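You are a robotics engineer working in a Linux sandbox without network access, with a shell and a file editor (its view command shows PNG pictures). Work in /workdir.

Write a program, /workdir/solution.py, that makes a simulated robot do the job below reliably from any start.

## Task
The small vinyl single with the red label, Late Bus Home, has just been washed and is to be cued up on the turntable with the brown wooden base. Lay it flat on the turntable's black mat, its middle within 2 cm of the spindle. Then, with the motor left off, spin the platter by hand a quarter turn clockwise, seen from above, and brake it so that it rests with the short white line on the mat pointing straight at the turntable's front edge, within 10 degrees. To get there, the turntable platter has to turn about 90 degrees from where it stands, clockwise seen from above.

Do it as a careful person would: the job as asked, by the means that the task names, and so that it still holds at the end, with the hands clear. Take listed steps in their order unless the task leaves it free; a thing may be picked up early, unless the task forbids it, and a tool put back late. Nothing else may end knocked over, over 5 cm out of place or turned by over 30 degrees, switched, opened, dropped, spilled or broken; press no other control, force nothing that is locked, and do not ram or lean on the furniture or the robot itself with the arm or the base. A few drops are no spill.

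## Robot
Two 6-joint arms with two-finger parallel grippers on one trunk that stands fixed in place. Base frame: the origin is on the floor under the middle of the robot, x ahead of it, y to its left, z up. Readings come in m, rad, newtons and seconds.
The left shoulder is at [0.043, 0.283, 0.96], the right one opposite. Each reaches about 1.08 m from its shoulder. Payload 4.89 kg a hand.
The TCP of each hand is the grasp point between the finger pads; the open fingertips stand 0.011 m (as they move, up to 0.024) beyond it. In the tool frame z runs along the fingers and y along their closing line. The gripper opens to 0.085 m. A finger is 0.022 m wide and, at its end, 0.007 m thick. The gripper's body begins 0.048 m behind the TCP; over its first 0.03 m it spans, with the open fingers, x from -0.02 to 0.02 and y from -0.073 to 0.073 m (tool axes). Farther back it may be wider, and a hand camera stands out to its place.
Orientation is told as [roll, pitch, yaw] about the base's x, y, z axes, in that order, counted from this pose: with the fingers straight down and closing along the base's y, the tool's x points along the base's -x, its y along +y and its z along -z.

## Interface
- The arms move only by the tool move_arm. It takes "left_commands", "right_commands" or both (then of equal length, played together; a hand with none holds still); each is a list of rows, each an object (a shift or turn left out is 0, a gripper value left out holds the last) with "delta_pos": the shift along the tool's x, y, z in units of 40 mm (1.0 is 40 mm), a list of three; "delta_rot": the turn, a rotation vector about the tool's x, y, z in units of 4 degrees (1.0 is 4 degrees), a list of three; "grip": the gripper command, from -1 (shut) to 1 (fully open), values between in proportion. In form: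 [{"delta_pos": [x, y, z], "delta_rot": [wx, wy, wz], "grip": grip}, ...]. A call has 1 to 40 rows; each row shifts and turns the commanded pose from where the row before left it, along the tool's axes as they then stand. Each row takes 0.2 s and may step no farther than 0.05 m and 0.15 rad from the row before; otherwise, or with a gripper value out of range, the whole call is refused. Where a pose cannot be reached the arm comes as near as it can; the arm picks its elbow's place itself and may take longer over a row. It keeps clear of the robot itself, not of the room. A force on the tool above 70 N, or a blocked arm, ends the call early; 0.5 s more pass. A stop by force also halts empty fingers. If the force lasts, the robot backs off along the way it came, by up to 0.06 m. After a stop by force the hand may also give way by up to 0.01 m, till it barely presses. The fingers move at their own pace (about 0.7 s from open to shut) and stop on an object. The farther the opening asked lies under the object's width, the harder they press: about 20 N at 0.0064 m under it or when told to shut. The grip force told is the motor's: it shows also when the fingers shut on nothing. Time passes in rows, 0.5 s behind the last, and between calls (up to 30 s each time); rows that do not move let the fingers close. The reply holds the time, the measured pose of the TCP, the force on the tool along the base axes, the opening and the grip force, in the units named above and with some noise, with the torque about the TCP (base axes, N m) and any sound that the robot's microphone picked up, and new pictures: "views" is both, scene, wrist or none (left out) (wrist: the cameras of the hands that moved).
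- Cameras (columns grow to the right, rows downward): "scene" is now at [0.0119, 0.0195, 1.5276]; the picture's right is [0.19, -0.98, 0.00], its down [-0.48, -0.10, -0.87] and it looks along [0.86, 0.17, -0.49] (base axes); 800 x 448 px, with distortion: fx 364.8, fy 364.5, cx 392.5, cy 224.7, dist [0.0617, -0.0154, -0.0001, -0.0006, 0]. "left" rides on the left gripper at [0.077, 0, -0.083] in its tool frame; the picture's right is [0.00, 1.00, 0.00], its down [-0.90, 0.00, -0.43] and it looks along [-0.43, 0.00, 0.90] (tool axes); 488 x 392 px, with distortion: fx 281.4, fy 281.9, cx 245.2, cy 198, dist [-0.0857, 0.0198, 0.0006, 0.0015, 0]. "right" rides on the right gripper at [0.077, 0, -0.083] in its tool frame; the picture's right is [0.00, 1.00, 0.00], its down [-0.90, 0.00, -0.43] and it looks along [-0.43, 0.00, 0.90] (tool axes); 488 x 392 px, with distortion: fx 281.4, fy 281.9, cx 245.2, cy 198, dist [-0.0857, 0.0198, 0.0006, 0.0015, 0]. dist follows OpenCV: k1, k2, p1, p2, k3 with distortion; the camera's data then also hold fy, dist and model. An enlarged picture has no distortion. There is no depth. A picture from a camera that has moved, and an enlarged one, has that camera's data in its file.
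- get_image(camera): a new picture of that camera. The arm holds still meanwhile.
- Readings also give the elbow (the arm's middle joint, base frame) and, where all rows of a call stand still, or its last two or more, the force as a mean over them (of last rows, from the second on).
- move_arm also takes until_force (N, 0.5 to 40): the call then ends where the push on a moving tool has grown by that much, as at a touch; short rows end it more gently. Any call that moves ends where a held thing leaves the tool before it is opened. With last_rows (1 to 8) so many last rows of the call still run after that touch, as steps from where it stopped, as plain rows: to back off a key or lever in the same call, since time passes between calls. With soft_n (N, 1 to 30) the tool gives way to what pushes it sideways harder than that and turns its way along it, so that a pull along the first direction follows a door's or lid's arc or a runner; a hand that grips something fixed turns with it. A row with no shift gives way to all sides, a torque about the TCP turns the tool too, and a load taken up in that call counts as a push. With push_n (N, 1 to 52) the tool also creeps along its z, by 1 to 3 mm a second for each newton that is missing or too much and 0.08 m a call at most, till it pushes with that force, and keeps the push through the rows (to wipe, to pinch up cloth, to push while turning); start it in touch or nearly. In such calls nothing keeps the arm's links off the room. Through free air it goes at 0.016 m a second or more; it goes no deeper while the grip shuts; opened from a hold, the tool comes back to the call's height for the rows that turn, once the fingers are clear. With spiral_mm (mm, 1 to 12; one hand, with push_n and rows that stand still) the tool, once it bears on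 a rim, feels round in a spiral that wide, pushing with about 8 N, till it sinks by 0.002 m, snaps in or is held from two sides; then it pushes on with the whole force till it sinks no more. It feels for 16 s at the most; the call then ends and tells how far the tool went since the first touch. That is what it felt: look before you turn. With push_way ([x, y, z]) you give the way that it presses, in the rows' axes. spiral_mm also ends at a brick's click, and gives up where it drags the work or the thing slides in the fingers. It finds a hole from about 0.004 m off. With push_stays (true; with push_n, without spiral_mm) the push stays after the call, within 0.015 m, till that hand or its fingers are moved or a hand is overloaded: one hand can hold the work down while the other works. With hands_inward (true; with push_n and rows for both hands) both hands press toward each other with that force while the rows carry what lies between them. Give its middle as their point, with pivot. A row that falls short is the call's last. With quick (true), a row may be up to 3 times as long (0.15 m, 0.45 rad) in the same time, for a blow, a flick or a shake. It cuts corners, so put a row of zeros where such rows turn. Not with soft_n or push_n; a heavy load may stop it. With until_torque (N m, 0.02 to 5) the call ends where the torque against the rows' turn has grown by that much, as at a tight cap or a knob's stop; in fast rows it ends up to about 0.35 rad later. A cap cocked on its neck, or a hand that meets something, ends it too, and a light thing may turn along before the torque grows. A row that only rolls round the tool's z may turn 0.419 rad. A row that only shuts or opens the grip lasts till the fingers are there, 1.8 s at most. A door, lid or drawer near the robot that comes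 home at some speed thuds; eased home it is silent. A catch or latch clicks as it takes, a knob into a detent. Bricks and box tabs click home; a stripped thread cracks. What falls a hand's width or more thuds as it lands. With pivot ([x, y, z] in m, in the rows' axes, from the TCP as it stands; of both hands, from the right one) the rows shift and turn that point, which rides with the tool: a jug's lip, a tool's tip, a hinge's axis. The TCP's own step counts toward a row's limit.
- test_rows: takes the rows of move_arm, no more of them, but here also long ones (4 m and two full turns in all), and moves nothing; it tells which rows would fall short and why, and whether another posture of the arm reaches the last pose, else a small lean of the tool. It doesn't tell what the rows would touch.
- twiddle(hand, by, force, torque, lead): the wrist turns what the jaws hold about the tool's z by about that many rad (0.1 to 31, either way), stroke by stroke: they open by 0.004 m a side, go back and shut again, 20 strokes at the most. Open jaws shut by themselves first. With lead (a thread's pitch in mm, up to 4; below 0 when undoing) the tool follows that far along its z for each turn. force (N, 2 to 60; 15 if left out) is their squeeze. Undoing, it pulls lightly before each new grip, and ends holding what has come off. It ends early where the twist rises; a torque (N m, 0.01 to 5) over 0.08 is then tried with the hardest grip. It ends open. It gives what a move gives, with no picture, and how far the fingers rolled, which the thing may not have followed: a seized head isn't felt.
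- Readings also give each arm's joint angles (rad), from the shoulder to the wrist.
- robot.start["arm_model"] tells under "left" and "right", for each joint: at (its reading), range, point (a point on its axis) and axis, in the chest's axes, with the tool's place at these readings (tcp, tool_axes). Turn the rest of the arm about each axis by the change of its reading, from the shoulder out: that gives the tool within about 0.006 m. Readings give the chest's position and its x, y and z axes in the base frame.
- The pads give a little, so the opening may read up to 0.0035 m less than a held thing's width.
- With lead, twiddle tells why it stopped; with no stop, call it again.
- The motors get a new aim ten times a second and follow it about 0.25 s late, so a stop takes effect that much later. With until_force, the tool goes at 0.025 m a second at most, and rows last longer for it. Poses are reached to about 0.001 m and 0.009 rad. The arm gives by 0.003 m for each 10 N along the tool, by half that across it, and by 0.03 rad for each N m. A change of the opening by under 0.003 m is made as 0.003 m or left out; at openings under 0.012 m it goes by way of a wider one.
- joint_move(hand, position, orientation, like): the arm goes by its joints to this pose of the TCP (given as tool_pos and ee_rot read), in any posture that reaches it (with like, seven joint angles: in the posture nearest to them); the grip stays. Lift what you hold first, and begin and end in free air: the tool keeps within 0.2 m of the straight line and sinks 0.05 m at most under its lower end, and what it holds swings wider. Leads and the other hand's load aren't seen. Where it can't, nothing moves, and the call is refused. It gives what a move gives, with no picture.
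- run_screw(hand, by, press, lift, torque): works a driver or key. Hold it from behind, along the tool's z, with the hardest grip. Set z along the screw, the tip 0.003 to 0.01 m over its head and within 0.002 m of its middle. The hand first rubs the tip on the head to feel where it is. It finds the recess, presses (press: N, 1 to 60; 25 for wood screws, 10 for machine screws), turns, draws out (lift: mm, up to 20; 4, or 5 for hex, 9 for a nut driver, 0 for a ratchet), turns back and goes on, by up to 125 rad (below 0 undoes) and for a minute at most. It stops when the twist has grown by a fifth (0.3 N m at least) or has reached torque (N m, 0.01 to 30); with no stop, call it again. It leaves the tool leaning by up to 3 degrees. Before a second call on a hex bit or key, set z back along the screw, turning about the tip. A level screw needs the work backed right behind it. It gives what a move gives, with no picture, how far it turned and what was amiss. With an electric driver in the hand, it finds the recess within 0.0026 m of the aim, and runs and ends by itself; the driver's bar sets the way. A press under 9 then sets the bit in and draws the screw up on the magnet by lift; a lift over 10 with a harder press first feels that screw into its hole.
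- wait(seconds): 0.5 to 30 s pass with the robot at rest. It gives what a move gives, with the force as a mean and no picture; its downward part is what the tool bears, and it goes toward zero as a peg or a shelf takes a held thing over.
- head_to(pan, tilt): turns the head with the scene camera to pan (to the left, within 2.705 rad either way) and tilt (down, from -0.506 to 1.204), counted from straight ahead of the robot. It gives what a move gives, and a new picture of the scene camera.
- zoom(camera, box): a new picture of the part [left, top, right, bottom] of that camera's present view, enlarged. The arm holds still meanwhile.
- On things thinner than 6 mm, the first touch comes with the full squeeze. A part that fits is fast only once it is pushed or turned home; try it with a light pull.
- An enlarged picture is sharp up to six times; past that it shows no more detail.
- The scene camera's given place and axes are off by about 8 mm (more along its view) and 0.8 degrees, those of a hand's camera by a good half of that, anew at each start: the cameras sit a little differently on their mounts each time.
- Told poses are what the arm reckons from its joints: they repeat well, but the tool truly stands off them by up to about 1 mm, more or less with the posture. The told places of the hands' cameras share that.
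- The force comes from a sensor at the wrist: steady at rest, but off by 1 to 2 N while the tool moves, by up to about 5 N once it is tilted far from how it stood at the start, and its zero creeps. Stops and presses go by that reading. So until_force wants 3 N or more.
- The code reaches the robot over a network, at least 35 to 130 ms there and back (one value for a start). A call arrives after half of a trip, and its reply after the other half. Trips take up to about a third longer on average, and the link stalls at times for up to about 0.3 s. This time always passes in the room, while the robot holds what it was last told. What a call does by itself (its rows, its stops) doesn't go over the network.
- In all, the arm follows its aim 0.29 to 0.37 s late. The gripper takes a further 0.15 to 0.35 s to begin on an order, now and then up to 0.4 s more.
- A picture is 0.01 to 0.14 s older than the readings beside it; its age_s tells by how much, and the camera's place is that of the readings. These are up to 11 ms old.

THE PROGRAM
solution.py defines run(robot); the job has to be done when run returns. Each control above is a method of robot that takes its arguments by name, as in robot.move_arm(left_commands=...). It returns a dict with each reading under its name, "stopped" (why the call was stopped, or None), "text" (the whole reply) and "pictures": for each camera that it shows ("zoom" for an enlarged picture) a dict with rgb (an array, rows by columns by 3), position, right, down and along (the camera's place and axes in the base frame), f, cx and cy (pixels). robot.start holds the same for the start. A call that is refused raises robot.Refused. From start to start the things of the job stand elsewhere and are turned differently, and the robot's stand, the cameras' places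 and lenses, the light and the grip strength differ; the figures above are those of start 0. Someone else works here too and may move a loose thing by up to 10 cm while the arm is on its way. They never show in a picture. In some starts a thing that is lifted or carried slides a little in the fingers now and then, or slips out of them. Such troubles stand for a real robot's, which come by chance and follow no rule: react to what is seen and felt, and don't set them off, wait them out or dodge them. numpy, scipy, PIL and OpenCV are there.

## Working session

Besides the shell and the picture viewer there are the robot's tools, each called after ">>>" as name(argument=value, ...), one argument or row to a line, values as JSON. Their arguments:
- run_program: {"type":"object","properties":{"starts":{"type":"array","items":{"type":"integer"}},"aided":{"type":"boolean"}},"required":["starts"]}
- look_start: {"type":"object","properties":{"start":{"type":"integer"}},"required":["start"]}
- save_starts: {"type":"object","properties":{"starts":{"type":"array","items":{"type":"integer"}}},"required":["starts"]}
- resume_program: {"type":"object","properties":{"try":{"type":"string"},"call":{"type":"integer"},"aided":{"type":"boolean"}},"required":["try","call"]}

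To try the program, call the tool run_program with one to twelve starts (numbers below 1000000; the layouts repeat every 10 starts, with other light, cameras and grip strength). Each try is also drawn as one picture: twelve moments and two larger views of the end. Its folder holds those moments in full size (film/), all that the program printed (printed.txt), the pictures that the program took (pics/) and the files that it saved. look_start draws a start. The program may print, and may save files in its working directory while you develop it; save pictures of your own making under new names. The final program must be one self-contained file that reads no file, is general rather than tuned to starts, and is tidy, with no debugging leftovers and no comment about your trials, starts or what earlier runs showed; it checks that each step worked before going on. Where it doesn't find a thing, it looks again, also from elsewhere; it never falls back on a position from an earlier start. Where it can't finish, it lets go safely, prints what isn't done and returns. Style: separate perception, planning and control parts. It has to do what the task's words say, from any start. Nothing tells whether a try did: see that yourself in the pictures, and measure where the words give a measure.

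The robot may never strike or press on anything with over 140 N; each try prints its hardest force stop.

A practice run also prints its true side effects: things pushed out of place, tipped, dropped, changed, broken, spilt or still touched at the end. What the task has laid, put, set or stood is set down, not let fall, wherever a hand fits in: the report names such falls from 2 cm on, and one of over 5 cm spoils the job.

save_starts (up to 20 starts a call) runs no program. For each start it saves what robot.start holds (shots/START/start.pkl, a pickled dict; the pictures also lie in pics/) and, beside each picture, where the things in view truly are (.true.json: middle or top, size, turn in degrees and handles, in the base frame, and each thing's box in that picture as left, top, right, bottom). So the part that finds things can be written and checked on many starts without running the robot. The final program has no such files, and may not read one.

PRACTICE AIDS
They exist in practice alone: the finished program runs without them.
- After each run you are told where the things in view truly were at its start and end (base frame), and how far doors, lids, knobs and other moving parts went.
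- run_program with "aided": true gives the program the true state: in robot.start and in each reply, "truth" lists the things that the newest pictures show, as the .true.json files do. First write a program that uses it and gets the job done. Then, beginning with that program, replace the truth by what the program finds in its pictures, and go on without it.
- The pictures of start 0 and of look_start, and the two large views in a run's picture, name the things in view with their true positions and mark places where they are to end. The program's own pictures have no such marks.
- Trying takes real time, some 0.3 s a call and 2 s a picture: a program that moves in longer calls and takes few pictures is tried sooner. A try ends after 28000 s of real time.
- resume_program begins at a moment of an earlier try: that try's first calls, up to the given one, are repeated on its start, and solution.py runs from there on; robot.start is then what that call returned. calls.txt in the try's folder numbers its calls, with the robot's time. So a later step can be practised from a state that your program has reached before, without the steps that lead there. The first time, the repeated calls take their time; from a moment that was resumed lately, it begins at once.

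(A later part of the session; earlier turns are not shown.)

View /workdir/runs/008_start108/film.png

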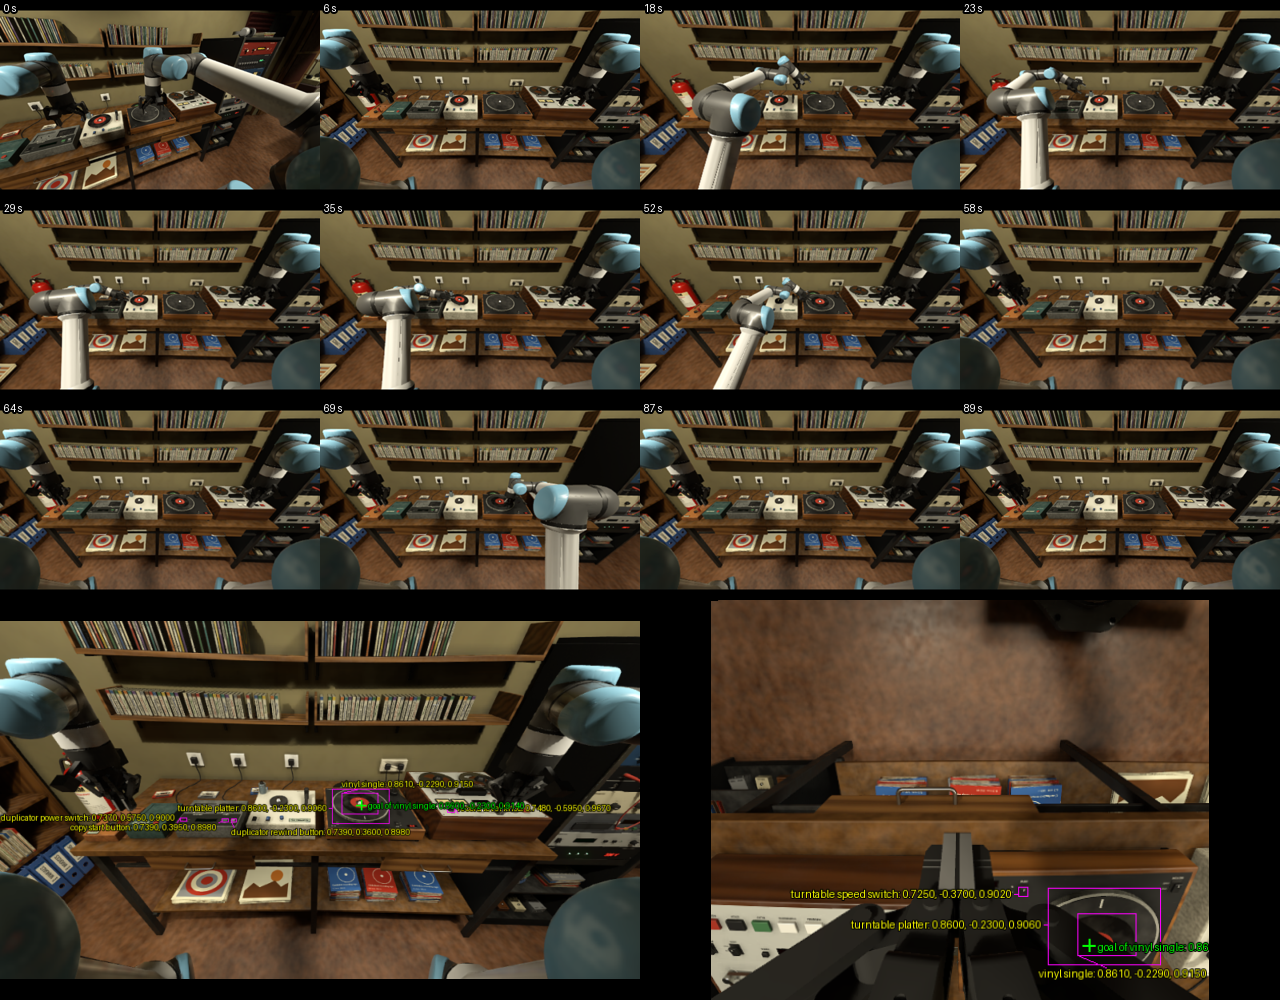

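```bash
cd /workdir && cp solution.py dev/v1_solution.py; ls runs/008_start101 runs/008_start101/pics | head -70 | tr '\n' ' '; cut -c1-170 runs/008_start101/calls.txt
```

```text
runs/008_start101: calls.txt film film.png pics printed.txt solution.py  runs/008_start101/pics: 000_left.json 000_left.png 000_right.json 000_right.png 000_scene.json 000_scene.png 003_scene.json 003_scene.png 004_zoom.json 004_zoom.png 005_zoom.json 005_zoom.png 006_zoom.json 006_zoom.png 010_left.json 010_left.png 012_left.json 012_left.png 015_left.json 015_left.png 017_left.json 017_left.png 020_left.json 020_left.png 021_zoom.json 021_zoom.png 024_left.json 024_left.png 032_zoom.json 032_zoom.png 033_zoom.json 033_zoom.png 038_zoom.json 038_zoom.png 040_zoom.json 040_zoom.png 049_zoom.json 049_zoom.png 052_zoom.json 052_zoom.png 053_zoom.json 053_zoom.png 068_zoom.json 068_zoom.png 070_zoom.json 070_zoom.png 071_zoom.json 071_zoom.png 1 2.5 s move_arm
2 4.5 s move_arm
3 5.7 s head_to
4 5.9 s zoom
5 6.7 s zoom
6 6.9 s zoom
7 7.9 s move_arm
8 11.4 s move_arm
9 11.5 s get_image
10 14.4 s move_arm
11 14.5 s get_image
12 17.7 s move_arm
13 17.8 s get_image
14 20.8 s move_arm
15 20.9 s get_image
16 23.2 s move_arm
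17 23.3 s get_image
18 23.5 s zoom
19 25.3 s move_arm
20 27.1 s move_arm
21 27.2 s get_image
22 29.3 s move_arm
23 32.2 s move_arm
24 33.7 s move_arm
25 35.0 s move_arm
26 36.3 s move_arm
27 36.4 s zoom
28 36.5 s zoom
29 38.1 s move_arm
30 42.1 s move_arm
31 43.8 s move_arm
32 44.0 s zoom
33 45.7 s move_arm
34 45.8 s zoom
35 47.1 s move_arm
36 52.0 s move_arm
37 53.6 s move_arm
38 58.4 s move_arm
39 59.3 s move_arm
40 60.1 s move_arm
41 60.3 s zoom
42 61.2 s move_arm
43 62.1 s move_arm
44 62.2 s zoom
45 62.4 s zoom
46 64.3 s move_arm
47 67.6 s move_arm
48 69.7 s move_arm
49 71.0 s move_arm
50 78.7 s move_arm
51 80.3 s move_arm
52 81.4 s move_arm
53 83.1 s move_arm
54 86.8 s move_arm
55 87.7 s move_arm
56 87.8 s zoom
57 90.4 s wait
58 90.6 s zoom
59 90.7 s zoom
```

>>> run_program(
  starts=[102,103,104,105,106,107,109,110,111,112,113,114],
)

```text
start 102: the program ran to its end; ended at 89 s after 57 calls; force stops 0; side effects: none; picture: runs/009_start102/film.png
truly, at the start (base frame, m): vinyl single middle [0.8, 0.22, 0.933], turned 180.0 degrees; turntable mat top [0.81, -0.18, 0.914], turned -90.0 degrees; turntable platter middle [0.81, -0.18, 0.906], turned to 0.0 degrees (shut 0.0, open 360.0); washer vacuum switch middle [0.675, 0.25, 0.922], turned to -7.0 degrees (shut -7.0, open 7.0); fluid pump button middle [0.678, 0.19, 0.923], slid to -0.0 (shut 0.0, open 0.008); turntable speed switch middle [0.675, -0.32, 0.902], turned to -7.0 degrees (shut -7.0, open 7.0); turntable motor switch middle [0.675, -0.04, 0.902], turned to -7.0 degrees (shut -7.0, open 7.0); washer motor switch middle [0.675, 0.31, 0.922], turned to -7.0 degrees (shut -7.0, open 7.0); velvet lip middle [0.768, 0.085, 0.937], slid to -0.0 (shut 0.0, open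 0.003); washer platter middle [0.8, 0.22, 0.926], turned to 0.0 degrees (shut 0.0, open 360.0); duplicator rewind button middle [0.689, 0.41, 0.898], slid to -0.0 (shut 0.0, open 0.003); copy start button middle [0.689, 0.445, 0.898], slid to -0.0 (shut 0.0, open 0.003); suction wand middle [0.819, 0.085, 0.947], turned to 0.0 degrees (shut 0.0, open 72.0); tone arm middle [0.84, -0.38, 0.948], turned to 9.0 degrees (shut 0.0, open 9.0); record washer middle [0.78, 0.19, 0.905], turned -90.0 degrees; record level knob middle [0.698, -0.545, 0.967], turned to 135.0 degrees (shut 0.0, open 270.0)
truly, at the end (base frame, m): vinyl single middle [0.809, -0.181, 0.915], turned 90.0 degrees; turntable mat top [0.81, -0.18, 0.914], turned -179.0 degrees; turntable platter middle [0.81, -0.18, 0.906], turned to 89.4 degrees (shut 0.0, open 360.0); record level knob middle [0.698, -0.545, 0.967], turned to 135.0 degrees (shut 0.0, open 270.0); copy start button middle [0.689, 0.445, 0.898], slid to -0.0 (shut 0.0, open 0.003); duplicator rewind button middle [0.689, 0.41, 0.898], slid to -0.0 (shut 0.0, open 0.003); tape machine rewind button middle [0.7, -0.665, 0.962], slid to -0.0 (shut 0.0, open 0.003); washer motor switch middle [0.675, 0.31, 0.922], turned to -7.0 degrees (shut -7.0, open 7.0); turntable speed switch middle [0.675, -0.32, 0.902], turned to -7.0 degrees (shut -7.0, open 7.0); duplicator power switch middle [0.687, 0.625, 0.9], turned to -7.0 degrees (shut -7.0, open 7.0); tape machine fast forward button middle [0.7, -0.711, 0.962], slid to -0.0 (shut 0.0, open 0.003); washer vacuum switch middle [0.675, 0.25, 0.922], turned to -7.0 degrees (shut -7.0, open 7.0); tape machine play button middle [0.7, -0.757, 0.962], slid to -0.0 (shut 0.0, open 0.003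)
truly, parts that move: turntable platter turns from 0 (shut) to 360 (open) degrees: 0 at the start, -0.1 to 89.5 on the way, 89.4 at the end; washer vacuum switch turns from -7 (shut) to 7 (open) degrees: -7 at the start, -7 to -7 on the way, -7 at the end; fluid pump button slides from 0 (shut) to 8 (open) mm: -0 at the start, -0 to -0 on the way, -0 at the end; turntable speed switch turns from -7 (shut) to 7 (open) degrees: -7 at the start, -7 to -7 on the way, -7 at the end; turntable motor switch turns from -7 (shut) to 7 (open) degrees: -7 at the start, -7 to -7 on the way, -7 at the end; washer motor switch turns from -7 (shut) to 7 (open) degrees: -7 at the start, -7 to -7 on the way, -7 at the end; velvet lip slides from 0 (shut) to 3 (open) mm: -0 at the start, -0 to -0 on the way, -0 at the end; washer platter turns from 0 (shut) to 360 (open) degrees: 0 at the start, 0 to 0 on the way, 0 at the end
Done: the single lies on the mat and the white line points at the front.

start 103: the program ran to its end; ended at 91 s after 57 calls; force stops 0; side effects: none; picture: runs/009_start103/film.png
truly, at the start (base frame, m): vinyl single middle [0.8, 0.22, 0.933], turned -180.0 degrees; turntable mat top [0.81, -0.18, 0.914], turned -90.0 degrees; turntable platter middle [0.81, -0.18, 0.906], turned to 0.0 degrees (shut 0.0, open 360.0); turntable motor switch middle [0.675, -0.04, 0.902], turned to -7.0 degrees (shut -7.0, open 7.0); turntable speed switch middle [0.675, -0.32, 0.902], turned to -7.0 degrees (shut -7.0, open 7.0); washer vacuum switch middle [0.675, 0.25, 0.922], turned to -7.0 degrees (shut -7.0, open 7.0); fluid pump button middle [0.678, 0.19, 0.923], slid to -0.0 (shut 0.0, open 0.008); washer motor switch middle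 [0.675, 0.31, 0.922], turned to -7.0 degrees (shut -7.0, open 7.0); velvet lip middle [0.768, 0.085, 0.937], slid to -0.0 (shut 0.0, open 0.003); duplicator rewind button middle [0.689, 0.41, 0.898], slid to -0.0 (shut 0.0, open 0.003); washer platter middle [0.8, 0.22, 0.926], turned to 0.0 degrees (shut 0.0, open 360.0); copy start button middle [0.689, 0.445, 0.898], slid to -0.0 (shut 0.0, open 0.003); suction wand middle [0.819, 0.085, 0.947], turned to 0.0 degrees (shut 0.0, open 72.0); tone arm middle [0.84, -0.38, 0.948], turned to 9.0 degrees (shut 0.0, open 9.0); record washer middle [0.78, 0.19, 0.905], turned -90.0 degrees
truly, at the end (base frame, m): vinyl single middle [0.81, -0.181, 0.915], turned 90.0 degrees; turntable mat top [0.81, -0.18, 0.914], turned -179.0 degrees; turntable platter middle [0.81, -0.18, 0.906], turned to 89.5 degrees (shut 0.0, open 360.0); record level knob middle [0.698, -0.545, 0.967], turned to 135.0 degrees (shut 0.0, open 270.0); copy start button middle [0.689, 0.445, 0.898], slid to -0.0 (shut 0.0, open 0.003); tape machine rewind button middle [0.7, -0.665, 0.962], slid to -0.0 (shut 0.0, open 0.003); duplicator rewind button middle [0.689, 0.41, 0.898], slid to -0.0 (shut 0.0, open 0.003); washer motor switch middle [0.675, 0.31, 0.922], turned to -7.0 degrees (shut -7.0, open 7.0); turntable speed switch middle [0.675, -0.32, 0.902], turned to -7.0 degrees (shut -7.0, open 7.0); duplicator power switch middle [0.687, 0.625, 0.9], turned to -7.0 degrees (shut -7.0, open 7.0); tape machine fast forward button middle [0.7, -0.711, 0.962], slid to -0.0 (shut 0.0, open 0.003); washer vacuum switch middle [0.675, 0.25, 0.922], turned to -7.0 degrees (shut -7.0, open 7.0); tape machine play button middle [0.7, -0.757, 0.962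], slid to -0.0 (shut 0.0, open 0.003)
truly, parts that move: turntable platter turns from 0 (shut) to 360 (open) degrees: 0 at the start, -0.1 to 89.9 on the way, 89.5 at the end; turntable motor switch turns from -7 (shut) to 7 (open) degrees: -7 at the start, -7 to -7 on the way, -7 at the end; turntable speed switch turns from -7 (shut) to 7 (open) degrees: -7 at the start, -7 to -7 on the way, -7 at the end; washer vacuum switch turns from -7 (shut) to 7 (open) degrees: -7 at the start, -7 to -7 on the way, -7 at the end; fluid pump button slides from 0 (shut) to 8 (open) mm: -0 at the start, -0 to -0 on the way, -0 at the end; washer motor switch turns from -7 (shut) to 7 (open) degrees: -7 at the start, -7 to -7 on the way, -7 at the end; velvet lip slides from 0 (shut) to 3 (open) mm: -0 at the start, -0 to -0 on the way, -0 at the end; duplicator rewind button slides from 0 (shut) to 3 (open) mm: -0 at the start, -0 to -0 on the way, -0 at the end
Done: the single lies on the mat and the white line points at the front.

start 104: the program ran to its end; ended at 89 s after 57 calls; force stops 0; side effects: none; picture: runs/009_start104/film.png
truly, at the start (base frame, m): vinyl single middle [0.8, 0.22, 0.933], turned 180.0 degrees; turntable mat top [0.81, -0.18, 0.914], turned -90.0 degrees; turntable platter middle [0.81, -0.18, 0.906], turned to 0.0 degrees (shut 0.0, open 360.0); washer vacuum switch middle [0.675, 0.25, 0.922], turned to -7.0 degrees (shut -7.0, open 7.0); washer motor switch middle [0.675, 0.31, 0.922], turned to -7.0 degrees (shut -7.0, open 7.0); fluid pump button middle [0.678, 0.19, 0.923], slid to -0.0 (shut 0.0, open 0.008); duplicator rewind button middle [0.689, 0.41, 0.898], slid to -0.0 (shut 0.0, open 0.003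); turntable speed switch middle [0.675, -0.32, 0.902], turned to -7.0 degrees (shut -7.0, open 7.0); washer platter middle [0.8, 0.22, 0.926], turned to 0.0 degrees (shut 0.0, open 360.0); copy start button middle [0.689, 0.445, 0.898], slid to -0.0 (shut 0.0, open 0.003); turntable motor switch middle [0.675, -0.04, 0.902], turned to -7.0 degrees (shut -7.0, open 7.0); velvet lip middle [0.768, 0.085, 0.937], slid to -0.0 (shut 0.0, open 0.003); record washer middle [0.78, 0.19, 0.905], turned -90.0 degrees; suction wand middle [0.819, 0.085, 0.947], turned to 0.0 degrees (shut 0.0, open 72.0); cassette duplicator middle [0.75, 0.52, 0.858], turned -90.0 degrees; tone arm middle [0.84, -0.38, 0.948], turned to 9.0 degrees (shut 0.0, open 9.0)
truly, at the end (base frame, m): vinyl single middle [0.811, -0.181, 0.915], turned 90.0 degrees; turntable mat top [0.81, -0.18, 0.914], turned -179.0 degrees; turntable platter middle [0.81, -0.18, 0.906], turned to 89.3 degrees (shut 0.0, open 360.0); record level knob middle [0.698, -0.545, 0.967], turned to 135.0 degrees (shut 0.0, open 270.0); copy start button middle [0.689, 0.445, 0.898], slid to -0.0 (shut 0.0, open 0.003); tape machine rewind button middle [0.7, -0.665, 0.962], slid to -0.0 (shut 0.0, open 0.003); duplicator rewind button middle [0.689, 0.41, 0.898], slid to -0.0 (shut 0.0, open 0.003); washer motor switch middle [0.675, 0.31, 0.922], turned to -7.0 degrees (shut -7.0, open 7.0); turntable speed switch middle [0.675, -0.32, 0.902], turned to -7.0 degrees (shut -7.0, open 7.0); duplicator power switch middle [0.687, 0.625, 0.9], turned to -7.0 degrees (shut -7.0, open 7.0); tape machine fast forward button middle [0.7, -0.711, 0.962], slid to -0.0 (shut 0.0, open 0.003); washer vacuum switch middle [0.675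, 0.25, 0.922], turned to -7.0 degrees (shut -7.0, open 7.0); tape machine play button middle [0.7, -0.757, 0.962], slid to -0.0 (shut 0.0, open 0.003)
truly, parts that move: turntable platter turns from 0 (shut) to 360 (open) degrees: 0 at the start, 0 to 89.8 on the way, 89.3 at the end; washer vacuum switch turns from -7 (shut) to 7 (open) degrees: -7 at the start, -7 to -7 on the way, -7 at the end; washer motor switch turns from -7 (shut) to 7 (open) degrees: -7 at the start, -7 to -7 on the way, -7 at the end; fluid pump button slides from 0 (shut) to 8 (open) mm: -0 at the start, -0 to -0 on the way, -0 at the end; duplicator rewind button slides from 0 (shut) to 3 (open) mm: -0 at the start, -0 to -0 on the way, -0 at the end; turntable speed switch turns from -7 (shut) to 7 (open) degrees: -7 at the start, -7 to -7 on the way, -7 at the end; washer platter turns from 0 (shut) to 360 (open) degrees: 0 at the start, -0.1 to 0 on the way, -0 at the end; copy start button slides from 0 (shut) to 3 (open) mm: -0 at the start, -0 to -0 on the way, -0 at the end
Done: the single lies on the mat and the white line points at the front.

start 105: the program ran to its end; ended at 93 s after 58 calls; force stops 0; side effects: none; picture: runs/009_start105/film.png
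truly, at the start (base frame, m): vinyl single middle [0.8, 0.22, 0.933], turned -180.0 degrees; turntable mat top [0.81, -0.18, 0.914], turned -90.0 degrees; turntable platter middle [0.81, -0.18, 0.906], turned to 0.0 degrees (shut 0.0, open 360.0); fluid pump button middle [0.678, 0.19, 0.923], slid to -0.0 (shut 0.0, open 0.008); washer vacuum switch middle [0.675, 0.25, 0.922], turned to -7.0 degrees (shut -7.0, open 7.0); washer motor switch middle [0.675, 0.31, 0.922], turned to -7.0 degrees (shut -7.0, open 7.0); velvet lip middle [0.768, 0.085, 0.937], slid to -0.0 (shut 0.0, open 0.003); washer platter middle [0.8, 0.22, 0.926], turned to 0.0 degrees (shut 0.0, open 360.0); duplicator rewind button middle [0.689, 0.41, 0.898], slid to -0.0 (shut 0.0, open 0.003); suction wand middle [0.819, 0.085, 0.947], turned to 0.0 degrees (shut 0.0, open 72.0); turntable speed switch middle [0.675, -0.32, 0.902], turned to -7.0 degrees (shut -7.0, open 7.0); turntable motor switch middle [0.675, -0.04, 0.902], turned to -7.0 degrees (shut -7.0, open 7.0); copy start button middle [0.689, 0.445, 0.898], slid to -0.0 (shut 0.0, open 0.003); record washer middle [0.78, 0.19, 0.905], turned -90.0 degrees
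truly, at the end (base frame, m): vinyl single middle [0.81, -0.181, 0.915], turned 91.0 degrees; turntable mat top [0.81, -0.18, 0.914], turned -179.0 degrees; turntable platter middle [0.81, -0.18, 0.906], turned to 89.1 degrees (shut 0.0, open 360.0); record level knob middle [0.698, -0.545, 0.967], turned to 135.0 degrees (shut 0.0, open 270.0); copy start button middle [0.689, 0.445, 0.898], slid to -0.0 (shut 0.0, open 0.003); duplicator rewind button middle [0.689, 0.41, 0.898], slid to -0.0 (shut 0.0, open 0.003); tape machine rewind button middle [0.7, -0.665, 0.962], slid to -0.0 (shut 0.0, open 0.003); washer motor switch middle [0.675, 0.31, 0.922], turned to -7.0 degrees (shut -7.0, open 7.0); turntable speed switch middle [0.675, -0.32, 0.902], turned to -7.0 degrees (shut -7.0, open 7.0); duplicator power switch middle [0.687, 0.625, 0.9], turned to -7.0 degrees (shut -7.0, open 7.0); tape machine fast forward button middle [0.7, -0.711, 0.962], slid to -0.0 (shut 0.0, open 0.003); washer vacuum switch middle [0.675, 0.25, 0.922], turned to -7.0 degrees (shut -7.0, open 7.0); tape machine play button middle [0.7, -0.757, 0.962], slid to -0.0 (shut 0.0, open 0.003)
truly, parts that move: turntable platter turns from 0 (shut) to 360 (open) degrees: 0 at the start, 0 to 89.4 on the way, 89.1 at the end; fluid pump button slides from 0 (shut) to 8 (open) mm: -0 at the start, -0 to -0 on the way, -0 at the end; washer vacuum switch turns from -7 (shut) to 7 (open) degrees: -7 at the start, -7 to -7 on the way, -7 at the end; washer motor switch turns from -7 (shut) to 7 (open) degrees: -7 at the start, -7 to -7 on the way, -7 at the end; velvet lip slides from 0 (shut) to 3 (open) mm: -0 at the start, -0 to -0 on the way, -0 at the end; washer platter turns from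 0 (shut) to 360 (open) degrees: 0 at the start, 0 to 0.1 on the way, 0.1 at the end; duplicator rewind button slides from 0 (shut) to 3 (open) mm: -0 at the start, -0 to -0 on the way, -0 at the end; suction wand turns from 0 (shut) to 72 (open) degrees: 0 at the start, 0 to 0 on the way, 0 at the end
Done: the single lies on the mat and the white line points at the front.

start 106: the program ran to its end; ended at 87 s after 57 calls; force stops 0; side effects: none; picture: runs/009_start106/film.png
truly, at the start (base frame, m): vinyl single middle [0.8, 0.22, 0.933], turned 180.0 degrees; turntable mat top [0.81, -0.18, 0.914], turned -90.0 degrees; turntable platter middle [0.81, -0.18, 0.906], turned to 0.0 degrees (shut 0.0, open 360.0); washer vacuum switch middle [0.675, 0.25, 0.922], turned to -7.0 degrees (shut -7.0, open 7.0); washer motor switch middle [0.675, 0.31, 0.922], turned to -7.0 degrees (shut -7.0, open 7.0); fluid pump button middle [0.678, 0.19, 0.923], slid to -0.0 (shut 0.0, open 0.008); turntable speed switch middle [0.675, -0.32, 0.902], turned to -7.0 degrees (shut -7.0, open 7.0); turntable motor switch middle [0.675, -0.04, 0.902], turned to -7.0 degrees (shut -7.0, open 7.0); duplicator rewind button middle [0.689, 0.41, 0.898], slid to -0.0 (shut 0.0, open 0.003); copy start button middle [0.689, 0.445, 0.898], slid to -0.0 (shut 0.0, open 0.003); washer platter middle [0.8, 0.22, 0.926], turned to 0.0 degrees (shut 0.0, open 360.0); velvet lip middle [0.768, 0.085, 0.937], slid to -0.0 (shut 0.0, open 0.003); record washer middle [0.78, 0.19, 0.905], turned -90.0 degrees; record level knob middle [0.698, -0.545, 0.967], turned to 135.0 degrees (shut 0.0, open 270.0); tone arm middle [0.84, -0.38, 0.948], turned to 9.0 degrees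 (shut 0.0, open 9.0); suction wand middle [0.819, 0.085, 0.947], turned to 0.0 degrees (shut 0.0, open 72.0)
truly, at the end (base frame, m): vinyl single middle [0.811, -0.181, 0.915], turned 90.0 degrees; turntable mat top [0.81, -0.18, 0.914], turned -179.0 degrees; turntable platter middle [0.81, -0.18, 0.906], turned to 89.1 degrees (shut 0.0, open 360.0); record level knob middle [0.698, -0.545, 0.967], turned to 135.0 degrees (shut 0.0, open 270.0); copy start button middle [0.689, 0.445, 0.898], slid to -0.0 (shut 0.0, open 0.003); duplicator rewind button middle [0.689, 0.41, 0.898], slid to -0.0 (shut 0.0, open 0.003); tape machine rewind button middle [0.7, -0.665, 0.962], slid to -0.0 (shut 0.0, open 0.003); washer motor switch middle [0.675, 0.31, 0.922], turned to -7.0 degrees (shut -7.0, open 7.0); turntable speed switch middle [0.675, -0.32, 0.902], turned to -7.0 degrees (shut -7.0, open 7.0); duplicator power switch middle [0.687, 0.625, 0.9], turned to -7.0 degrees (shut -7.0, open 7.0); tape machine fast forward button middle [0.7, -0.711, 0.962], slid to -0.0 (shut 0.0, open 0.003); washer vacuum switch middle [0.675, 0.25, 0.922], turned to -7.0 degrees (shut -7.0, open 7.0); tape machine play button middle [0.7, -0.757, 0.962], slid to -0.0 (shut 0.0, open 0.003)
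truly, parts that move: turntable platter turns from 0 (shut) to 360 (open) degrees: 0 at the start, -0.1 to 89.1 on the way, 89.1 at the end; washer vacuum switch turns from -7 (shut) to 7 (open) degrees: -7 at the start, -7 to -7 on the way, -7 at the end; washer motor switch turns from -7 (shut) to 7 (open) degrees: -7 at the start, -7 to -7 on the way, -7 at the end; fluid pump button slides from 0 (shut) to 8 (open) mm: -0 at the start, -0 to -0 on the way, -0 at the end; turntable speed switch turns from -7 (shut) to 7 (open) degrees: -7 at the start, -7 to -7 on the way, -7 at the end; turntable motor switch turns from -7 (shut) to 7 (open) degrees: -7 at the start, -7 to -7 on the way, -7 at the end; duplicator rewind button slides from 0 (shut) to 3 (open) mm: -0 at the start, -0 to -0 on the way, -0 at the end; copy start button slides from 0 (shut) to 3 (open) mm: -0 at the start, -0 to -0 on the way, -0 at the end
Done: the single lies on the mat and the white line points at the front.

start 107: the program ran to its end; ended at 92 s after 57 calls; force stops 0; side effects: none; picture: runs/009_start107/film.png
truly, at the start (base frame, m): vinyl single middle [0.8, 0.17, 0.933], turned 180.0 degrees; turntable mat top [0.81, -0.23, 0.914], turned -90.0 degrees; turntable platter middle [0.81, -0.23, 0.906], turned to 0.0 degrees (shut 0.0, open 360.0); turntable motor switch middle [0.675, -0.09, 0.902], turned to -7.0 degrees (shut -7.0, open 7.0); washer vacuum switch middle [0.675, 0.2, 0.922], turned to -7.0 degrees (shut -7.0, open 7.0); washer motor switch middle [0.675, 0.26, 0.922], turned to -7.0 degrees (shut -7.0, open 7.0); turntable speed switch middle [0.675, -0.37, 0.902], turned to -7.0 degrees (shut -7.0, open 7.0); fluid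 pump button middle [0.678, 0.14, 0.923], slid to -0.0 (shut 0.0, open 0.008); duplicator rewind button middle [0.689, 0.36, 0.898], slid to -0.0 (shut 0.0, open 0.003); copy start button middle [0.689, 0.395, 0.898], slid to -0.0 (shut 0.0, open 0.003); washer platter middle [0.8, 0.17, 0.926], turned to 0.0 degrees (shut 0.0, open 360.0); suction wand middle [0.819, 0.035, 0.947], turned to 0.0 degrees (shut 0.0, open 72.0); record washer middle [0.78, 0.14, 0.905], turned -90.0 degrees; tone arm middle [0.84, -0.43, 0.948], turned to 9.0 degrees (shut 0.0, open 9.0)
truly, at the end (base frame, m): vinyl single middle [0.81, -0.233, 0.915], turned 92.0 degrees; turntable mat top [0.81, -0.23, 0.914], turned -178.0 degrees; turntable platter middle [0.81, -0.23, 0.906], turned to 88.4 degrees (shut 0.0, open 360.0); record level knob middle [0.698, -0.595, 0.967], turned to 135.0 degrees (shut 0.0, open 270.0); turntable speed switch middle [0.675, -0.37, 0.902], turned to -7.0 degrees (shut -7.0, open 7.0); duplicator power switch middle [0.687, 0.575, 0.9], turned to -7.0 degrees (shut -7.0, open 7.0); copy start button middle [0.689, 0.395, 0.898], slid to -0.0 (shut 0.0, open 0.003); duplicator rewind button middle [0.689, 0.36, 0.898], slid to -0.0 (shut 0.0, open 0.003); tape machine rewind button middle [0.7, -0.715, 0.962], slid to -0.0 (shut 0.0, open 0.003); washer motor switch middle [0.675, 0.26, 0.922], turned to -7.0 degrees (shut -7.0, open 7.0); erase button middle [0.68, 0.69, 0.888], slid to -0.0 (shut 0.0, open 0.003); tape machine fast forward button middle [0.7, -0.761, 0.962], slid to -0.0 (shut 0.0, open 0.003)
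truly, parts that move: turntable platter turns from 0 (shut) to 360 (open) degrees: 0 at the start, 0 to 88.9 on the way, 88.4 at the end; turntable motor switch turns from -7 (shut) to 7 (open) degrees: -7 at the start, -7 to -7 on the way, -7 at the end; washer vacuum switch turns from -7 (shut) to 7 (open) degrees: -7 at the start, -7 to -7 on the way, -7 at the end; washer motor switch turns from -7 (shut) to 7 (open) degrees: -7 at the start, -7 to -7 on the way, -7 at the end; turntable speed switch turns from -7 (shut) to 7 (open) degrees: -7 at the start, -7 to -7 on the way, -7 at the end; fluid pump button slides from 0 (shut) to 8 (open) mm: -0 at the start, -0 to -0 on the way, -0 at the end; duplicator rewind button slides from 0 (shut) to 3 (open) mm: -0 at the start, -0 to -0 on the way, -0 at the end; copy start button slides from 0 (shut) to 3 (open) mm: -0 at the start, -0 to -0 on the way, -0 at the end
Done: the single lies on the mat and the white line points at the front.

start 109: the program ran to its end; ended at 89 s after 57 calls; force stops 0; side effects: none; picture: runs/009_start109/film.png
truly, at the start (base frame, m): vinyl single middle [0.85, 0.17, 0.933], turned -180.0 degrees; turntable mat top [0.86, -0.23, 0.914], turned -90.0 degrees; turntable platter middle [0.86, -0.23, 0.906], turned to 0.0 degrees (shut 0.0, open 360.0); washer vacuum switch middle [0.725, 0.2, 0.922], turned to -7.0 degrees (shut -7.0, open 7.0); fluid pump button middle [0.728, 0.14, 0.923], slid to -0.0 (shut 0.0, open 0.008); washer motor switch middle [0.725, 0.26, 0.922], turned to -7.0 degrees (shut -7.0, open 7.0); duplicator rewind button middle [0.739, 0.36, 0.898], slid to -0.0 (shut 0.0, open 0.003); velvet lip middle [0.818, 0.035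, 0.937], slid to -0.0 (shut 0.0, open 0.003); washer platter middle [0.85, 0.17, 0.926], turned to 0.0 degrees (shut 0.0, open 360.0); copy start button middle [0.739, 0.395, 0.898], slid to -0.0 (shut 0.0, open 0.003); turntable motor switch middle [0.725, -0.09, 0.902], turned to -7.0 degrees (shut -7.0, open 7.0); record washer middle [0.83, 0.14, 0.905], turned -90.0 degrees; suction wand middle [0.869, 0.035, 0.947], turned to 0.0 degrees (shut 0.0, open 72.0)
truly, at the end (base frame, m): vinyl single middle [0.86, -0.233, 0.915], turned 91.0 degrees; turntable mat top [0.86, -0.23, 0.914], turned -179.0 degrees; turntable platter middle [0.86, -0.23, 0.906], turned to 88.7 degrees (shut 0.0, open 360.0); record level knob middle [0.748, -0.595, 0.967], turned to 135.0 degrees (shut 0.0, open 270.0); turntable speed switch middle [0.725, -0.37, 0.902], turned to -7.0 degrees (shut -7.0, open 7.0); copy start button middle [0.739, 0.395, 0.898], slid to -0.0 (shut 0.0, open 0.003); duplicator rewind button middle [0.739, 0.36, 0.898], slid to -0.0 (shut 0.0, open 0.003)
truly, parts that move: turntable platter turns from 0 (shut) to 360 (open) degrees: 0 at the start, 0 to 88.8 on the way, 88.7 at the end; washer vacuum switch turns from -7 (shut) to 7 (open) degrees: -7 at the start, -7 to -7 on the way, -7 at the end; fluid pump button slides from 0 (shut) to 8 (open) mm: -0 at the start, -0 to -0 on the way, -0 at the end; washer motor switch turns from -7 (shut) to 7 (open) degrees: -7 at the start, -7 to -7 on the way, -7 at the end; duplicator rewind button slides from 0 (shut) to 3 (open) mm: -0 at the start, -0 to -0 on the way, -0 at the end; velvet lip slides from 0 (shut) to 3 (open) mm: -0 at the start, -0 to -0 on the way, -0 at the end; washer platter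 turns from 0 (shut) to 360 (open) degrees: 0 at the start, 0 to 0.2 on the way, 0.2 at the end; copy start button slides from 0 (shut) to 3 (open) mm: -0 at the start, -0 to -0 on the way, -0 at the end
Done: the single lies on the mat and the white line points at the front.

start 110: the program ran to its end; ended at 94 s after 57 calls; force stops 0; side effects: none; picture: runs/009_start110/film.png
truly, at the start (base frame, m): vinyl single middle [0.8, 0.22, 0.933], turned -180.0 degrees; turntable mat top [0.81, -0.18, 0.914], turned -90.0 degrees; turntable platter middle [0.81, -0.18, 0.906], turned to 0.0 degrees (shut 0.0, open 360.0); fluid pump button middle [0.678, 0.19, 0.923], slid to -0.0 (shut 0.0, open 0.008); washer vacuum switch middle [0.675, 0.25, 0.922], turned to -7.0 degrees (shut -7.0, open 7.0); washer motor switch middle [0.675, 0.31, 0.922], turned to -7.0 degrees (shut -7.0, open 7.0); velvet lip middle [0.768, 0.085, 0.937], slid to -0.0 (shut 0.0, open 0.003); washer platter middle [0.8, 0.22, 0.926], turned to 0.0 degrees (shut 0.0, open 360.0); duplicator rewind button middle [0.689, 0.41, 0.898], slid to -0.0 (shut 0.0, open 0.003); suction wand middle [0.819, 0.085, 0.947], turned to 0.0 degrees (shut 0.0, open 72.0); turntable motor switch middle [0.675, -0.04, 0.902], turned to -7.0 degrees (shut -7.0, open 7.0); record washer middle [0.78, 0.19, 0.905], turned -90.0 degrees; copy start button middle [0.689, 0.445, 0.898], slid to -0.0 (shut 0.0, open 0.003); turntable speed switch middle [0.675, -0.32, 0.902], turned to -7.0 degrees (shut -7.0, open 7.0)
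truly, at the end (base frame, m): vinyl single middle [0.809, -0.182, 0.915], turned 90.0 degrees; turntable mat top [0.81, -0.18, 0.914], turned 180.0 degrees; turntable platter middle [0.81, -0.18, 0.906], turned to 90.2 degrees (shut 0.0, open 360.0); record level knob middle [0.698, -0.545, 0.967], turned to 135.0 degrees (shut 0.0, open 270.0); copy start button middle [0.689, 0.445, 0.898], slid to -0.0 (shut 0.0, open 0.003); duplicator rewind button middle [0.689, 0.41, 0.898], slid to -0.0 (shut 0.0, open 0.003); tape machine rewind button middle [0.7, -0.665, 0.962], slid to -0.0 (shut 0.0, open 0.003); washer motor switch middle [0.675, 0.31, 0.922], turned to -7.0 degrees (shut -7.0, open 7.0); turntable speed switch middle [0.675, -0.32, 0.902], turned to -7.0 degrees (shut -7.0, open 7.0); duplicator power switch middle [0.687, 0.625, 0.9], turned to -7.0 degrees (shut -7.0, open 7.0); tape machine fast forward button middle [0.7, -0.711, 0.962], slid to -0.0 (shut 0.0, open 0.003); washer vacuum switch middle [0.675, 0.25, 0.922], turned to -7.0 degrees (shut -7.0, open 7.0); tape machine play button middle [0.7, -0.757, 0.962], slid to -0.0 (shut 0.0, open 0.003)
truly, parts that move: turntable platter turns from 0 (shut) to 360 (open) degrees: 0 at the start, 0 to 90.6 on the way, 90.2 at the end; fluid pump button slides from 0 (shut) to 8 (open) mm: -0 at the start, -0 to -0 on the way, -0 at the end; washer vacuum switch turns from -7 (shut) to 7 (open) degrees: -7 at the start, -7 to -7 on the way, -7 at the end; washer motor switch turns from -7 (shut) to 7 (open) degrees: -7 at the start, -7 to -7 on the way, -7 at the end; velvet lip slides from 0 (shut) to 3 (open) mm: -0 at the start, -0 to -0 on the way, -0 at the end; washer platter turns from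 0 (shut) to 360 (open) degrees: 0 at the start, 0 to 0.1 on the way, 0.1 at the end; duplicator rewind button slides from 0 (shut) to 3 (open) mm: -0 at the start, -0 to -0 on the way, -0 at the end; suction wand turns from 0 (shut) to 72 (open) degrees: 0 at the start, 0 to 0 on the way, 0 at the end
Done: the single lies on the mat and the white line points at the front.

start 111: the program ran to its end; ended at 93 s after 58 calls; force stops 0; side effects: none; picture: runs/009_start111/film.png
truly, at the start (base frame, m): vinyl single middle [0.8, 0.17, 0.933], turned 180.0 degrees; turntable mat top [0.81, -0.23, 0.914], turned -90.0 degrees; turntable platter middle [0.81, -0.23, 0.906], turned to 0.0 degrees (shut 0.0, open 360.0); washer vacuum switch middle [0.675, 0.2, 0.922], turned to -7.0 degrees (shut -7.0, open 7.0); fluid pump button middle [0.678, 0.14, 0.923], slid to -0.0 (shut 0.0, open 0.008); washer motor switch middle [0.675, 0.26, 0.922], turned to -7.0 degrees (shut -7.0, open 7.0); velvet lip middle [0.768, 0.035, 0.937], slid to -0.0 (shut 0.0, open 0.003); washer platter middle [0.8, 0.17, 0.926], turned to 0.0 degrees (shut 0.0, open 360.0); duplicator rewind button middle [0.689, 0.36, 0.898], slid to -0.0 (shut 0.0, open 0.003); turntable speed switch middle [0.675, -0.37, 0.902], turned to -7.0 degrees (shut -7.0, open 7.0); suction wand middle [0.819, 0.035, 0.947], turned to 0.0 degrees (shut 0.0, open 72.0); copy start button middle [0.689, 0.395, 0.898], slid to -0.0 (shut 0.0, open 0.003); record washer middle [0.78, 0.14, 0.905], turned -90.0 degrees; turntable motor switch middle [0.675, -0.09, 0.902], turned to -7.0 degrees (shut -7.0, open 7.0)
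truly, at the end (base frame, m): vinyl single middle [0.812, -0.231, 0.915], turned 91.0 degrees; turntable mat top [0.81, -0.23, 0.914], turned -179.0 degrees; turntable platter middle [0.81, -0.23, 0.906], turned to 89.1 degrees (shut 0.0, open 360.0); record level knob middle [0.698, -0.595, 0.967], turned to 135.0 degrees (shut 0.0, open 270.0); turntable speed switch middle [0.675, -0.37, 0.902], turned to -7.0 degrees (shut -7.0, open 7.0); duplicator power switch middle [0.687, 0.575, 0.9], turned to -7.0 degrees (shut -7.0, open 7.0); copy start button middle [0.689, 0.395, 0.898], slid to -0.0 (shut 0.0, open 0.003); duplicator rewind button middle [0.689, 0.36, 0.898], slid to -0.0 (shut 0.0, open 0.003); tape machine rewind button middle [0.7, -0.715, 0.962], slid to -0.0 (shut 0.0, open 0.003); washer motor switch middle [0.675, 0.26, 0.922], turned to -7.0 degrees (shut -7.0, open 7.0); erase button middle [0.68, 0.69, 0.888], slid to -0.0 (shut 0.0, open 0.003); tape machine fast forward button middle [0.7, -0.761, 0.962], slid to -0.0 (shut 0.0, open 0.003)
truly, parts that move: turntable platter turns from 0 (shut) to 360 (open) degrees: 0 at the start, -0.1 to 89.1 on the way, 89.1 at the end; washer vacuum switch turns from -7 (shut) to 7 (open) degrees: -7 at the start, -7 to -7 on the way, -7 at the end; fluid pump button slides from 0 (shut) to 8 (open) mm: -0 at the start, -0 to -0 on the way, -0 at the end; washer motor switch turns from -7 (shut) to 7 (open) degrees: -7 at the start, -7 to -7 on the way, -7 at the end; velvet lip slides from 0 (shut) to 3 (open) mm: -0 at the start, -0 to -0 on the way, -0 at the end; washer platter turns from 0 (shut) to 360 (open) degrees: 0 at the start, 0 to 0.1 on the way, 0.1 at the end; duplicator rewind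 button slides from 0 (shut) to 3 (open) mm: -0 at the start, -0 to -0 on the way, -0 at the end; turntable speed switch turns from -7 (shut) to 7 (open) degrees: -7 at the start, -7 to -7 on the way, -7 at the end
Done: the single lies on the mat and the white line points at the front.

start 112: the program ran to its end; ended at 89 s after 57 calls; force stops 0; side effects: none; picture: runs/009_start112/film.png
truly, at the start (base frame, m): vinyl single middle [0.8, 0.22, 0.933], turned 180.0 degrees; turntable mat top [0.81, -0.18, 0.914], turned -90.0 degrees; turntable platter middle [0.81, -0.18, 0.906], turned to 0.0 degrees (shut 0.0, open 360.0); turntable speed switch middle [0.675, -0.32, 0.902], turned to -7.0 degrees (shut -7.0, open 7.0); fluid pump button middle [0.678, 0.19, 0.923], slid to -0.0 (shut 0.0, open 0.008); turntable motor switch middle [0.675, -0.04, 0.902], turned to -7.0 degrees (shut -7.0, open 7.0); washer vacuum switch middle [0.675, 0.25, 0.922], turned to -7.0 degrees (shut -7.0, open 7.0); washer motor switch middle [0.675, 0.31, 0.922], turned to -7.0 degrees (shut -7.0, open 7.0); tone arm middle [0.84, -0.38, 0.948], turned to 9.0 degrees (shut 0.0, open 9.0); record level knob middle [0.698, -0.545, 0.967], turned to 135.0 degrees (shut 0.0, open 270.0); velvet lip middle [0.768, 0.085, 0.937], slid to -0.0 (shut 0.0, open 0.003); reel tape machine left meter needle middle [0.755, -0.537, 0.962], turned to -0.0 degrees (shut 0.0, open 80.0); washer platter middle [0.8, 0.22, 0.926], turned to 0.0 degrees (shut 0.0, open 360.0); suction wand middle [0.819, 0.085, 0.947], turned to 0.0 degrees (shut 0.0, open 72.0); tone arm pivot middle [0.92, -0.38, 0.937], turned to 0.0 degrees (shut 0.0, open 48.0); duplicator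 rewind button middle [0.689, 0.41, 0.898], slid to -0.0 (shut 0.0, open 0.003)
truly, at the end (base frame, m): vinyl single middle [0.811, -0.182, 0.915], turned 91.0 degrees; turntable mat top [0.81, -0.18, 0.914], turned -179.0 degrees; turntable platter middle [0.81, -0.18, 0.906], turned to 89.1 degrees (shut 0.0, open 360.0); record level knob middle [0.698, -0.545, 0.967], turned to 135.0 degrees (shut 0.0, open 270.0); copy start button middle [0.689, 0.445, 0.898], slid to -0.0 (shut 0.0, open 0.003); tape machine rewind button middle [0.7, -0.665, 0.962], slid to -0.0 (shut 0.0, open 0.003); duplicator rewind button middle [0.689, 0.41, 0.898], slid to -0.0 (shut 0.0, open 0.003); washer motor switch middle [0.675, 0.31, 0.922], turned to -7.0 degrees (shut -7.0, open 7.0); turntable speed switch middle [0.675, -0.32, 0.902], turned to -7.0 degrees (shut -7.0, open 7.0); duplicator power switch middle [0.687, 0.625, 0.9], turned to -7.0 degrees (shut -7.0, open 7.0); tape machine fast forward button middle [0.7, -0.711, 0.962], slid to -0.0 (shut 0.0, open 0.003); washer vacuum switch middle [0.675, 0.25, 0.922], turned to -7.0 degrees (shut -7.0, open 7.0); tape machine play button middle [0.7, -0.757, 0.962], slid to -0.0 (shut 0.0, open 0.003)
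truly, parts that move: turntable platter turns from 0 (shut) to 360 (open) degrees: 0 at the start, 0 to 89.5 on the way, 89.1 at the end; turntable speed switch turns from -7 (shut) to 7 (open) degrees: -7 at the start, -7 to -7 on the way, -7 at the end; fluid pump button slides from 0 (shut) to 8 (open) mm: -0 at the start, -0 to -0 on the way, -0 at the end; turntable motor switch turns from -7 (shut) to 7 (open) degrees: -7 at the start, -7 to -7 on the way, -7 at the end; washer vacuum switch turns from -7 (shut) to 7 (open) degrees: -7 at the start, -7 to -7 on the way, -7 at the end; washer motor switch turns from -7 (shut) to 7 (open) degrees: -7 at the start, -7 to -7 on the way, -7 at the end; tone arm turns from 0 (shut) to 9 (open) degrees: 9 at the start, 9 to 9 on the way, 9 at the end; record level knob turns from 0 (shut) to 270 (open) degrees: 135 at the start, 135 to 135 on the way, 135 at the end
Done: the single lies on the mat and the white line points at the front.

start 113: the program ran to its end; ended at 92 s after 57 calls; force stops 0; side effects: none; picture: runs/009_start113/film.png
truly, at the start (base frame, m): vinyl single middle [0.8, 0.22, 0.933], turned 180.0 degrees; turntable mat top [0.81, -0.18, 0.914], turned -90.0 degrees; turntable platter middle [0.81, -0.18, 0.906], turned to 0.0 degrees (shut 0.0, open 360.0); washer motor switch middle [0.675, 0.31, 0.922], turned to -7.0 degrees (shut -7.0, open 7.0); washer vacuum switch middle [0.675, 0.25, 0.922], turned to -7.0 degrees (shut -7.0, open 7.0); fluid pump button middle [0.678, 0.19, 0.923], slid to -0.0 (shut 0.0, open 0.008); duplicator rewind button middle [0.689, 0.41, 0.898], slid to -0.0 (shut 0.0, open 0.003); copy start button middle [0.689, 0.445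, 0.898], slid to -0.0 (shut 0.0, open 0.003); turntable speed switch middle [0.675, -0.32, 0.902], turned to -7.0 degrees (shut -7.0, open 7.0); washer platter middle [0.8, 0.22, 0.926], turned to 0.0 degrees (shut 0.0, open 360.0); velvet lip middle [0.768, 0.085, 0.937], slid to -0.0 (shut 0.0, open 0.003); record washer middle [0.78, 0.19, 0.905], turned -90.0 degrees; record level knob middle [0.698, -0.545, 0.967], turned to 135.0 degrees (shut 0.0, open 270.0); turntable motor switch middle [0.675, -0.04, 0.902], turned to -7.0 degrees (shut -7.0, open 7.0); tone arm middle [0.84, -0.38, 0.948], turned to 9.0 degrees (shut 0.0, open 9.0); suction wand middle [0.819, 0.085, 0.947], turned to 0.0 degrees (shut 0.0, open 72.0)
truly, at the end (base frame, m): vinyl single middle [0.81, -0.182, 0.915], turned 91.0 degrees; turntable mat top [0.81, -0.18, 0.914], turned -179.0 degrees; turntable platter middle [0.81, -0.18, 0.906], turned to 88.8 degrees (shut 0.0, open 360.0); record level knob middle [0.698, -0.545, 0.967], turned to 135.0 degrees (shut 0.0, open 270.0); copy start button middle [0.689, 0.445, 0.898], slid to -0.0 (shut 0.0, open 0.003); duplicator rewind button middle [0.689, 0.41, 0.898], slid to -0.0 (shut 0.0, open 0.003); tape machine rewind button middle [0.7, -0.665, 0.962], slid to -0.0 (shut 0.0, open 0.003); washer motor switch middle [0.675, 0.31, 0.922], turned to -7.0 degrees (shut -7.0, open 7.0); turntable speed switch middle [0.675, -0.32, 0.902], turned to -7.0 degrees (shut -7.0, open 7.0); duplicator power switch middle [0.687, 0.625, 0.9], turned to -7.0 degrees (shut -7.0, open 7.0); tape machine fast forward button middle [0.7, -0.711, 0.962], slid to -0.0 (shut 0.0, open 0.003); washer vacuum switch middle [0.675, 0.25, 0.922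], turned to -7.0 degrees (shut -7.0, open 7.0); tape machine play button middle [0.7, -0.757, 0.962], slid to -0.0 (shut 0.0, open 0.003)
truly, parts that move: turntable platter turns from 0 (shut) to 360 (open) degrees: 0 at the start, -0.1 to 88.8 on the way, 88.8 at the end; washer motor switch turns from -7 (shut) to 7 (open) degrees: -7 at the start, -7 to -7 on the way, -7 at the end; washer vacuum switch turns from -7 (shut) to 7 (open) degrees: -7 at the start, -7 to -7 on the way, -7 at the end; fluid pump button slides from 0 (shut) to 8 (open) mm: -0 at the start, -0 to -0 on the way, -0 at the end; duplicator rewind button slides from 0 (shut) to 3 (open) mm: -0 at the start, -0 to -0 on the way, -0 at the end; copy start button slides from 0 (shut) to 3 (open) mm: -0 at the start, -0 to -0 on the way, -0 at the end; turntable speed switch turns from -7 (shut) to 7 (open) degrees: -7 at the start, -7 to -7 on the way, -7 at the end; washer platter turns from 0 (shut) to 360 (open) degrees: 0 at the start, 0 to 0.1 on the way, 0.1 at the end
Done: the single lies on the mat and the white line points at the front.

start 114: the program ran to its end; ended at 90 s after 57 calls; force stops 0; side effects: none; picture: runs/009_start114/film.png
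truly, at the start (base frame, m): vinyl single middle [0.8, 0.22, 0.933], turned 180.0 degrees; turntable mat top [0.81, -0.18, 0.914], turned -90.0 degrees; turntable platter middle [0.81, -0.18, 0.906], turned to 0.0 degrees (shut 0.0, open 360.0); washer vacuum switch middle [0.675, 0.25, 0.922], turned to -7.0 degrees (shut -7.0, open 7.0); washer motor switch middle [0.675, 0.31, 0.922], turned to -7.0 degrees (shut -7.0, open 7.0); fluid pump button middle [0.678, 0.19, 0.923], slid to -0.0 (shut 0.0, open 0.008); washer platter middle [0.8, 0.22, 0.926], turned to 0.0 degrees (shut 0.0, open 360.0); duplicator rewind button middle [0.689, 0.41, 0.898], slid to -0.0 (shut 0.0, open 0.003); turntable speed switch middle [0.675, -0.32, 0.902], turned to -7.0 degrees (shut -7.0, open 7.0); copy start button middle [0.689, 0.445, 0.898], slid to -0.0 (shut 0.0, open 0.003); velvet lip middle [0.768, 0.085, 0.937], slid to -0.0 (shut 0.0, open 0.003); record washer middle [0.78, 0.19, 0.905], turned -90.0 degrees; suction wand middle [0.819, 0.085, 0.947], turned to 0.0 degrees (shut 0.0, open 72.0); turntable motor switch middle [0.675, -0.04, 0.902], turned to -7.0 degrees (shut -7.0, open 7.0); record level knob middle [0.698, -0.545, 0.967], turned to 135.0 degrees (shut 0.0, open 270.0); cassette duplicator middle [0.75, 0.52, 0.858], turned -90.0 degrees
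truly, at the end (base frame, m): vinyl single middle [0.809, -0.181, 0.915], turned 89.0 degrees; turntable mat top [0.81, -0.18, 0.914], turned 179.0 degrees; turntable platter middle [0.81, -0.18, 0.906], turned to 90.5 degrees (shut 0.0, open 360.0); record level knob middle [0.698, -0.545, 0.967], turned to 135.0 degrees (shut 0.0, open 270.0); copy start button middle [0.689, 0.445, 0.898], slid to -0.0 (shut 0.0, open 0.003); duplicator rewind button middle [0.689, 0.41, 0.898], slid to -0.0 (shut 0.0, open 0.003); tape machine rewind button middle [0.7, -0.665, 0.962], slid to -0.0 (shut 0.0, open 0.003); washer motor switch middle [0.675, 0.31, 0.922], turned to -7.0 degrees (shut -7.0, open 7.0); turntable speed switch middle [0.675, -0.32, 0.902], turned to -7.0 degrees (shut -7.0, open 7.0); duplicator power switch middle [0.687, 0.625, 0.9], turned to -7.0 degrees (shut -7.0, open 7.0); tape machine fast forward button middle [0.7, -0.711, 0.962], slid to -0.0 (shut 0.0, open 0.003); washer vacuum switch middle [0.675, 0.25, 0.922], turned to -7.0 degrees (shut -7.0, open 7.0); tape machine play button middle [0.7, -0.757, 0.962], slid to -0.0 (shut 0.0, open 0.003)
truly, parts that move: turntable platter turns from 0 (shut) to 360 (open) degrees: 0 at the start, -0.1 to 90.8 on the way, 90.5 at the end; washer vacuum switch turns from -7 (shut) to 7 (open) degrees: -7 at the start, -7 to -7 on the way, -7 at the end; washer motor switch turns from -7 (shut) to 7 (open) degrees: -7 at the start, -7 to -7 on the way, -7 at the end; fluid pump button slides from 0 (shut) to 8 (open) mm: -0 at the start, -0 to -0 on the way, -0 at the end; washer platter turns from 0 (shut) to 360 (open) degrees: 0 at the start, 0 to 0 on the way, 0 at the end; duplicator rewind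 button slides from 0 (shut) to 3 (open) mm: -0 at the start, -0 to -0 on the way, -0 at the end; turntable speed switch turns from -7 (shut) to 7 (open) degrees: -7 at the start, -7 to -7 on the way, -7 at the end; copy start button slides from 0 (shut) to 3 (open) mm: -0 at the start, -0 to -0 on the way, -0 at the end
Done: the single lies on the mat and the white line points at the front.
```

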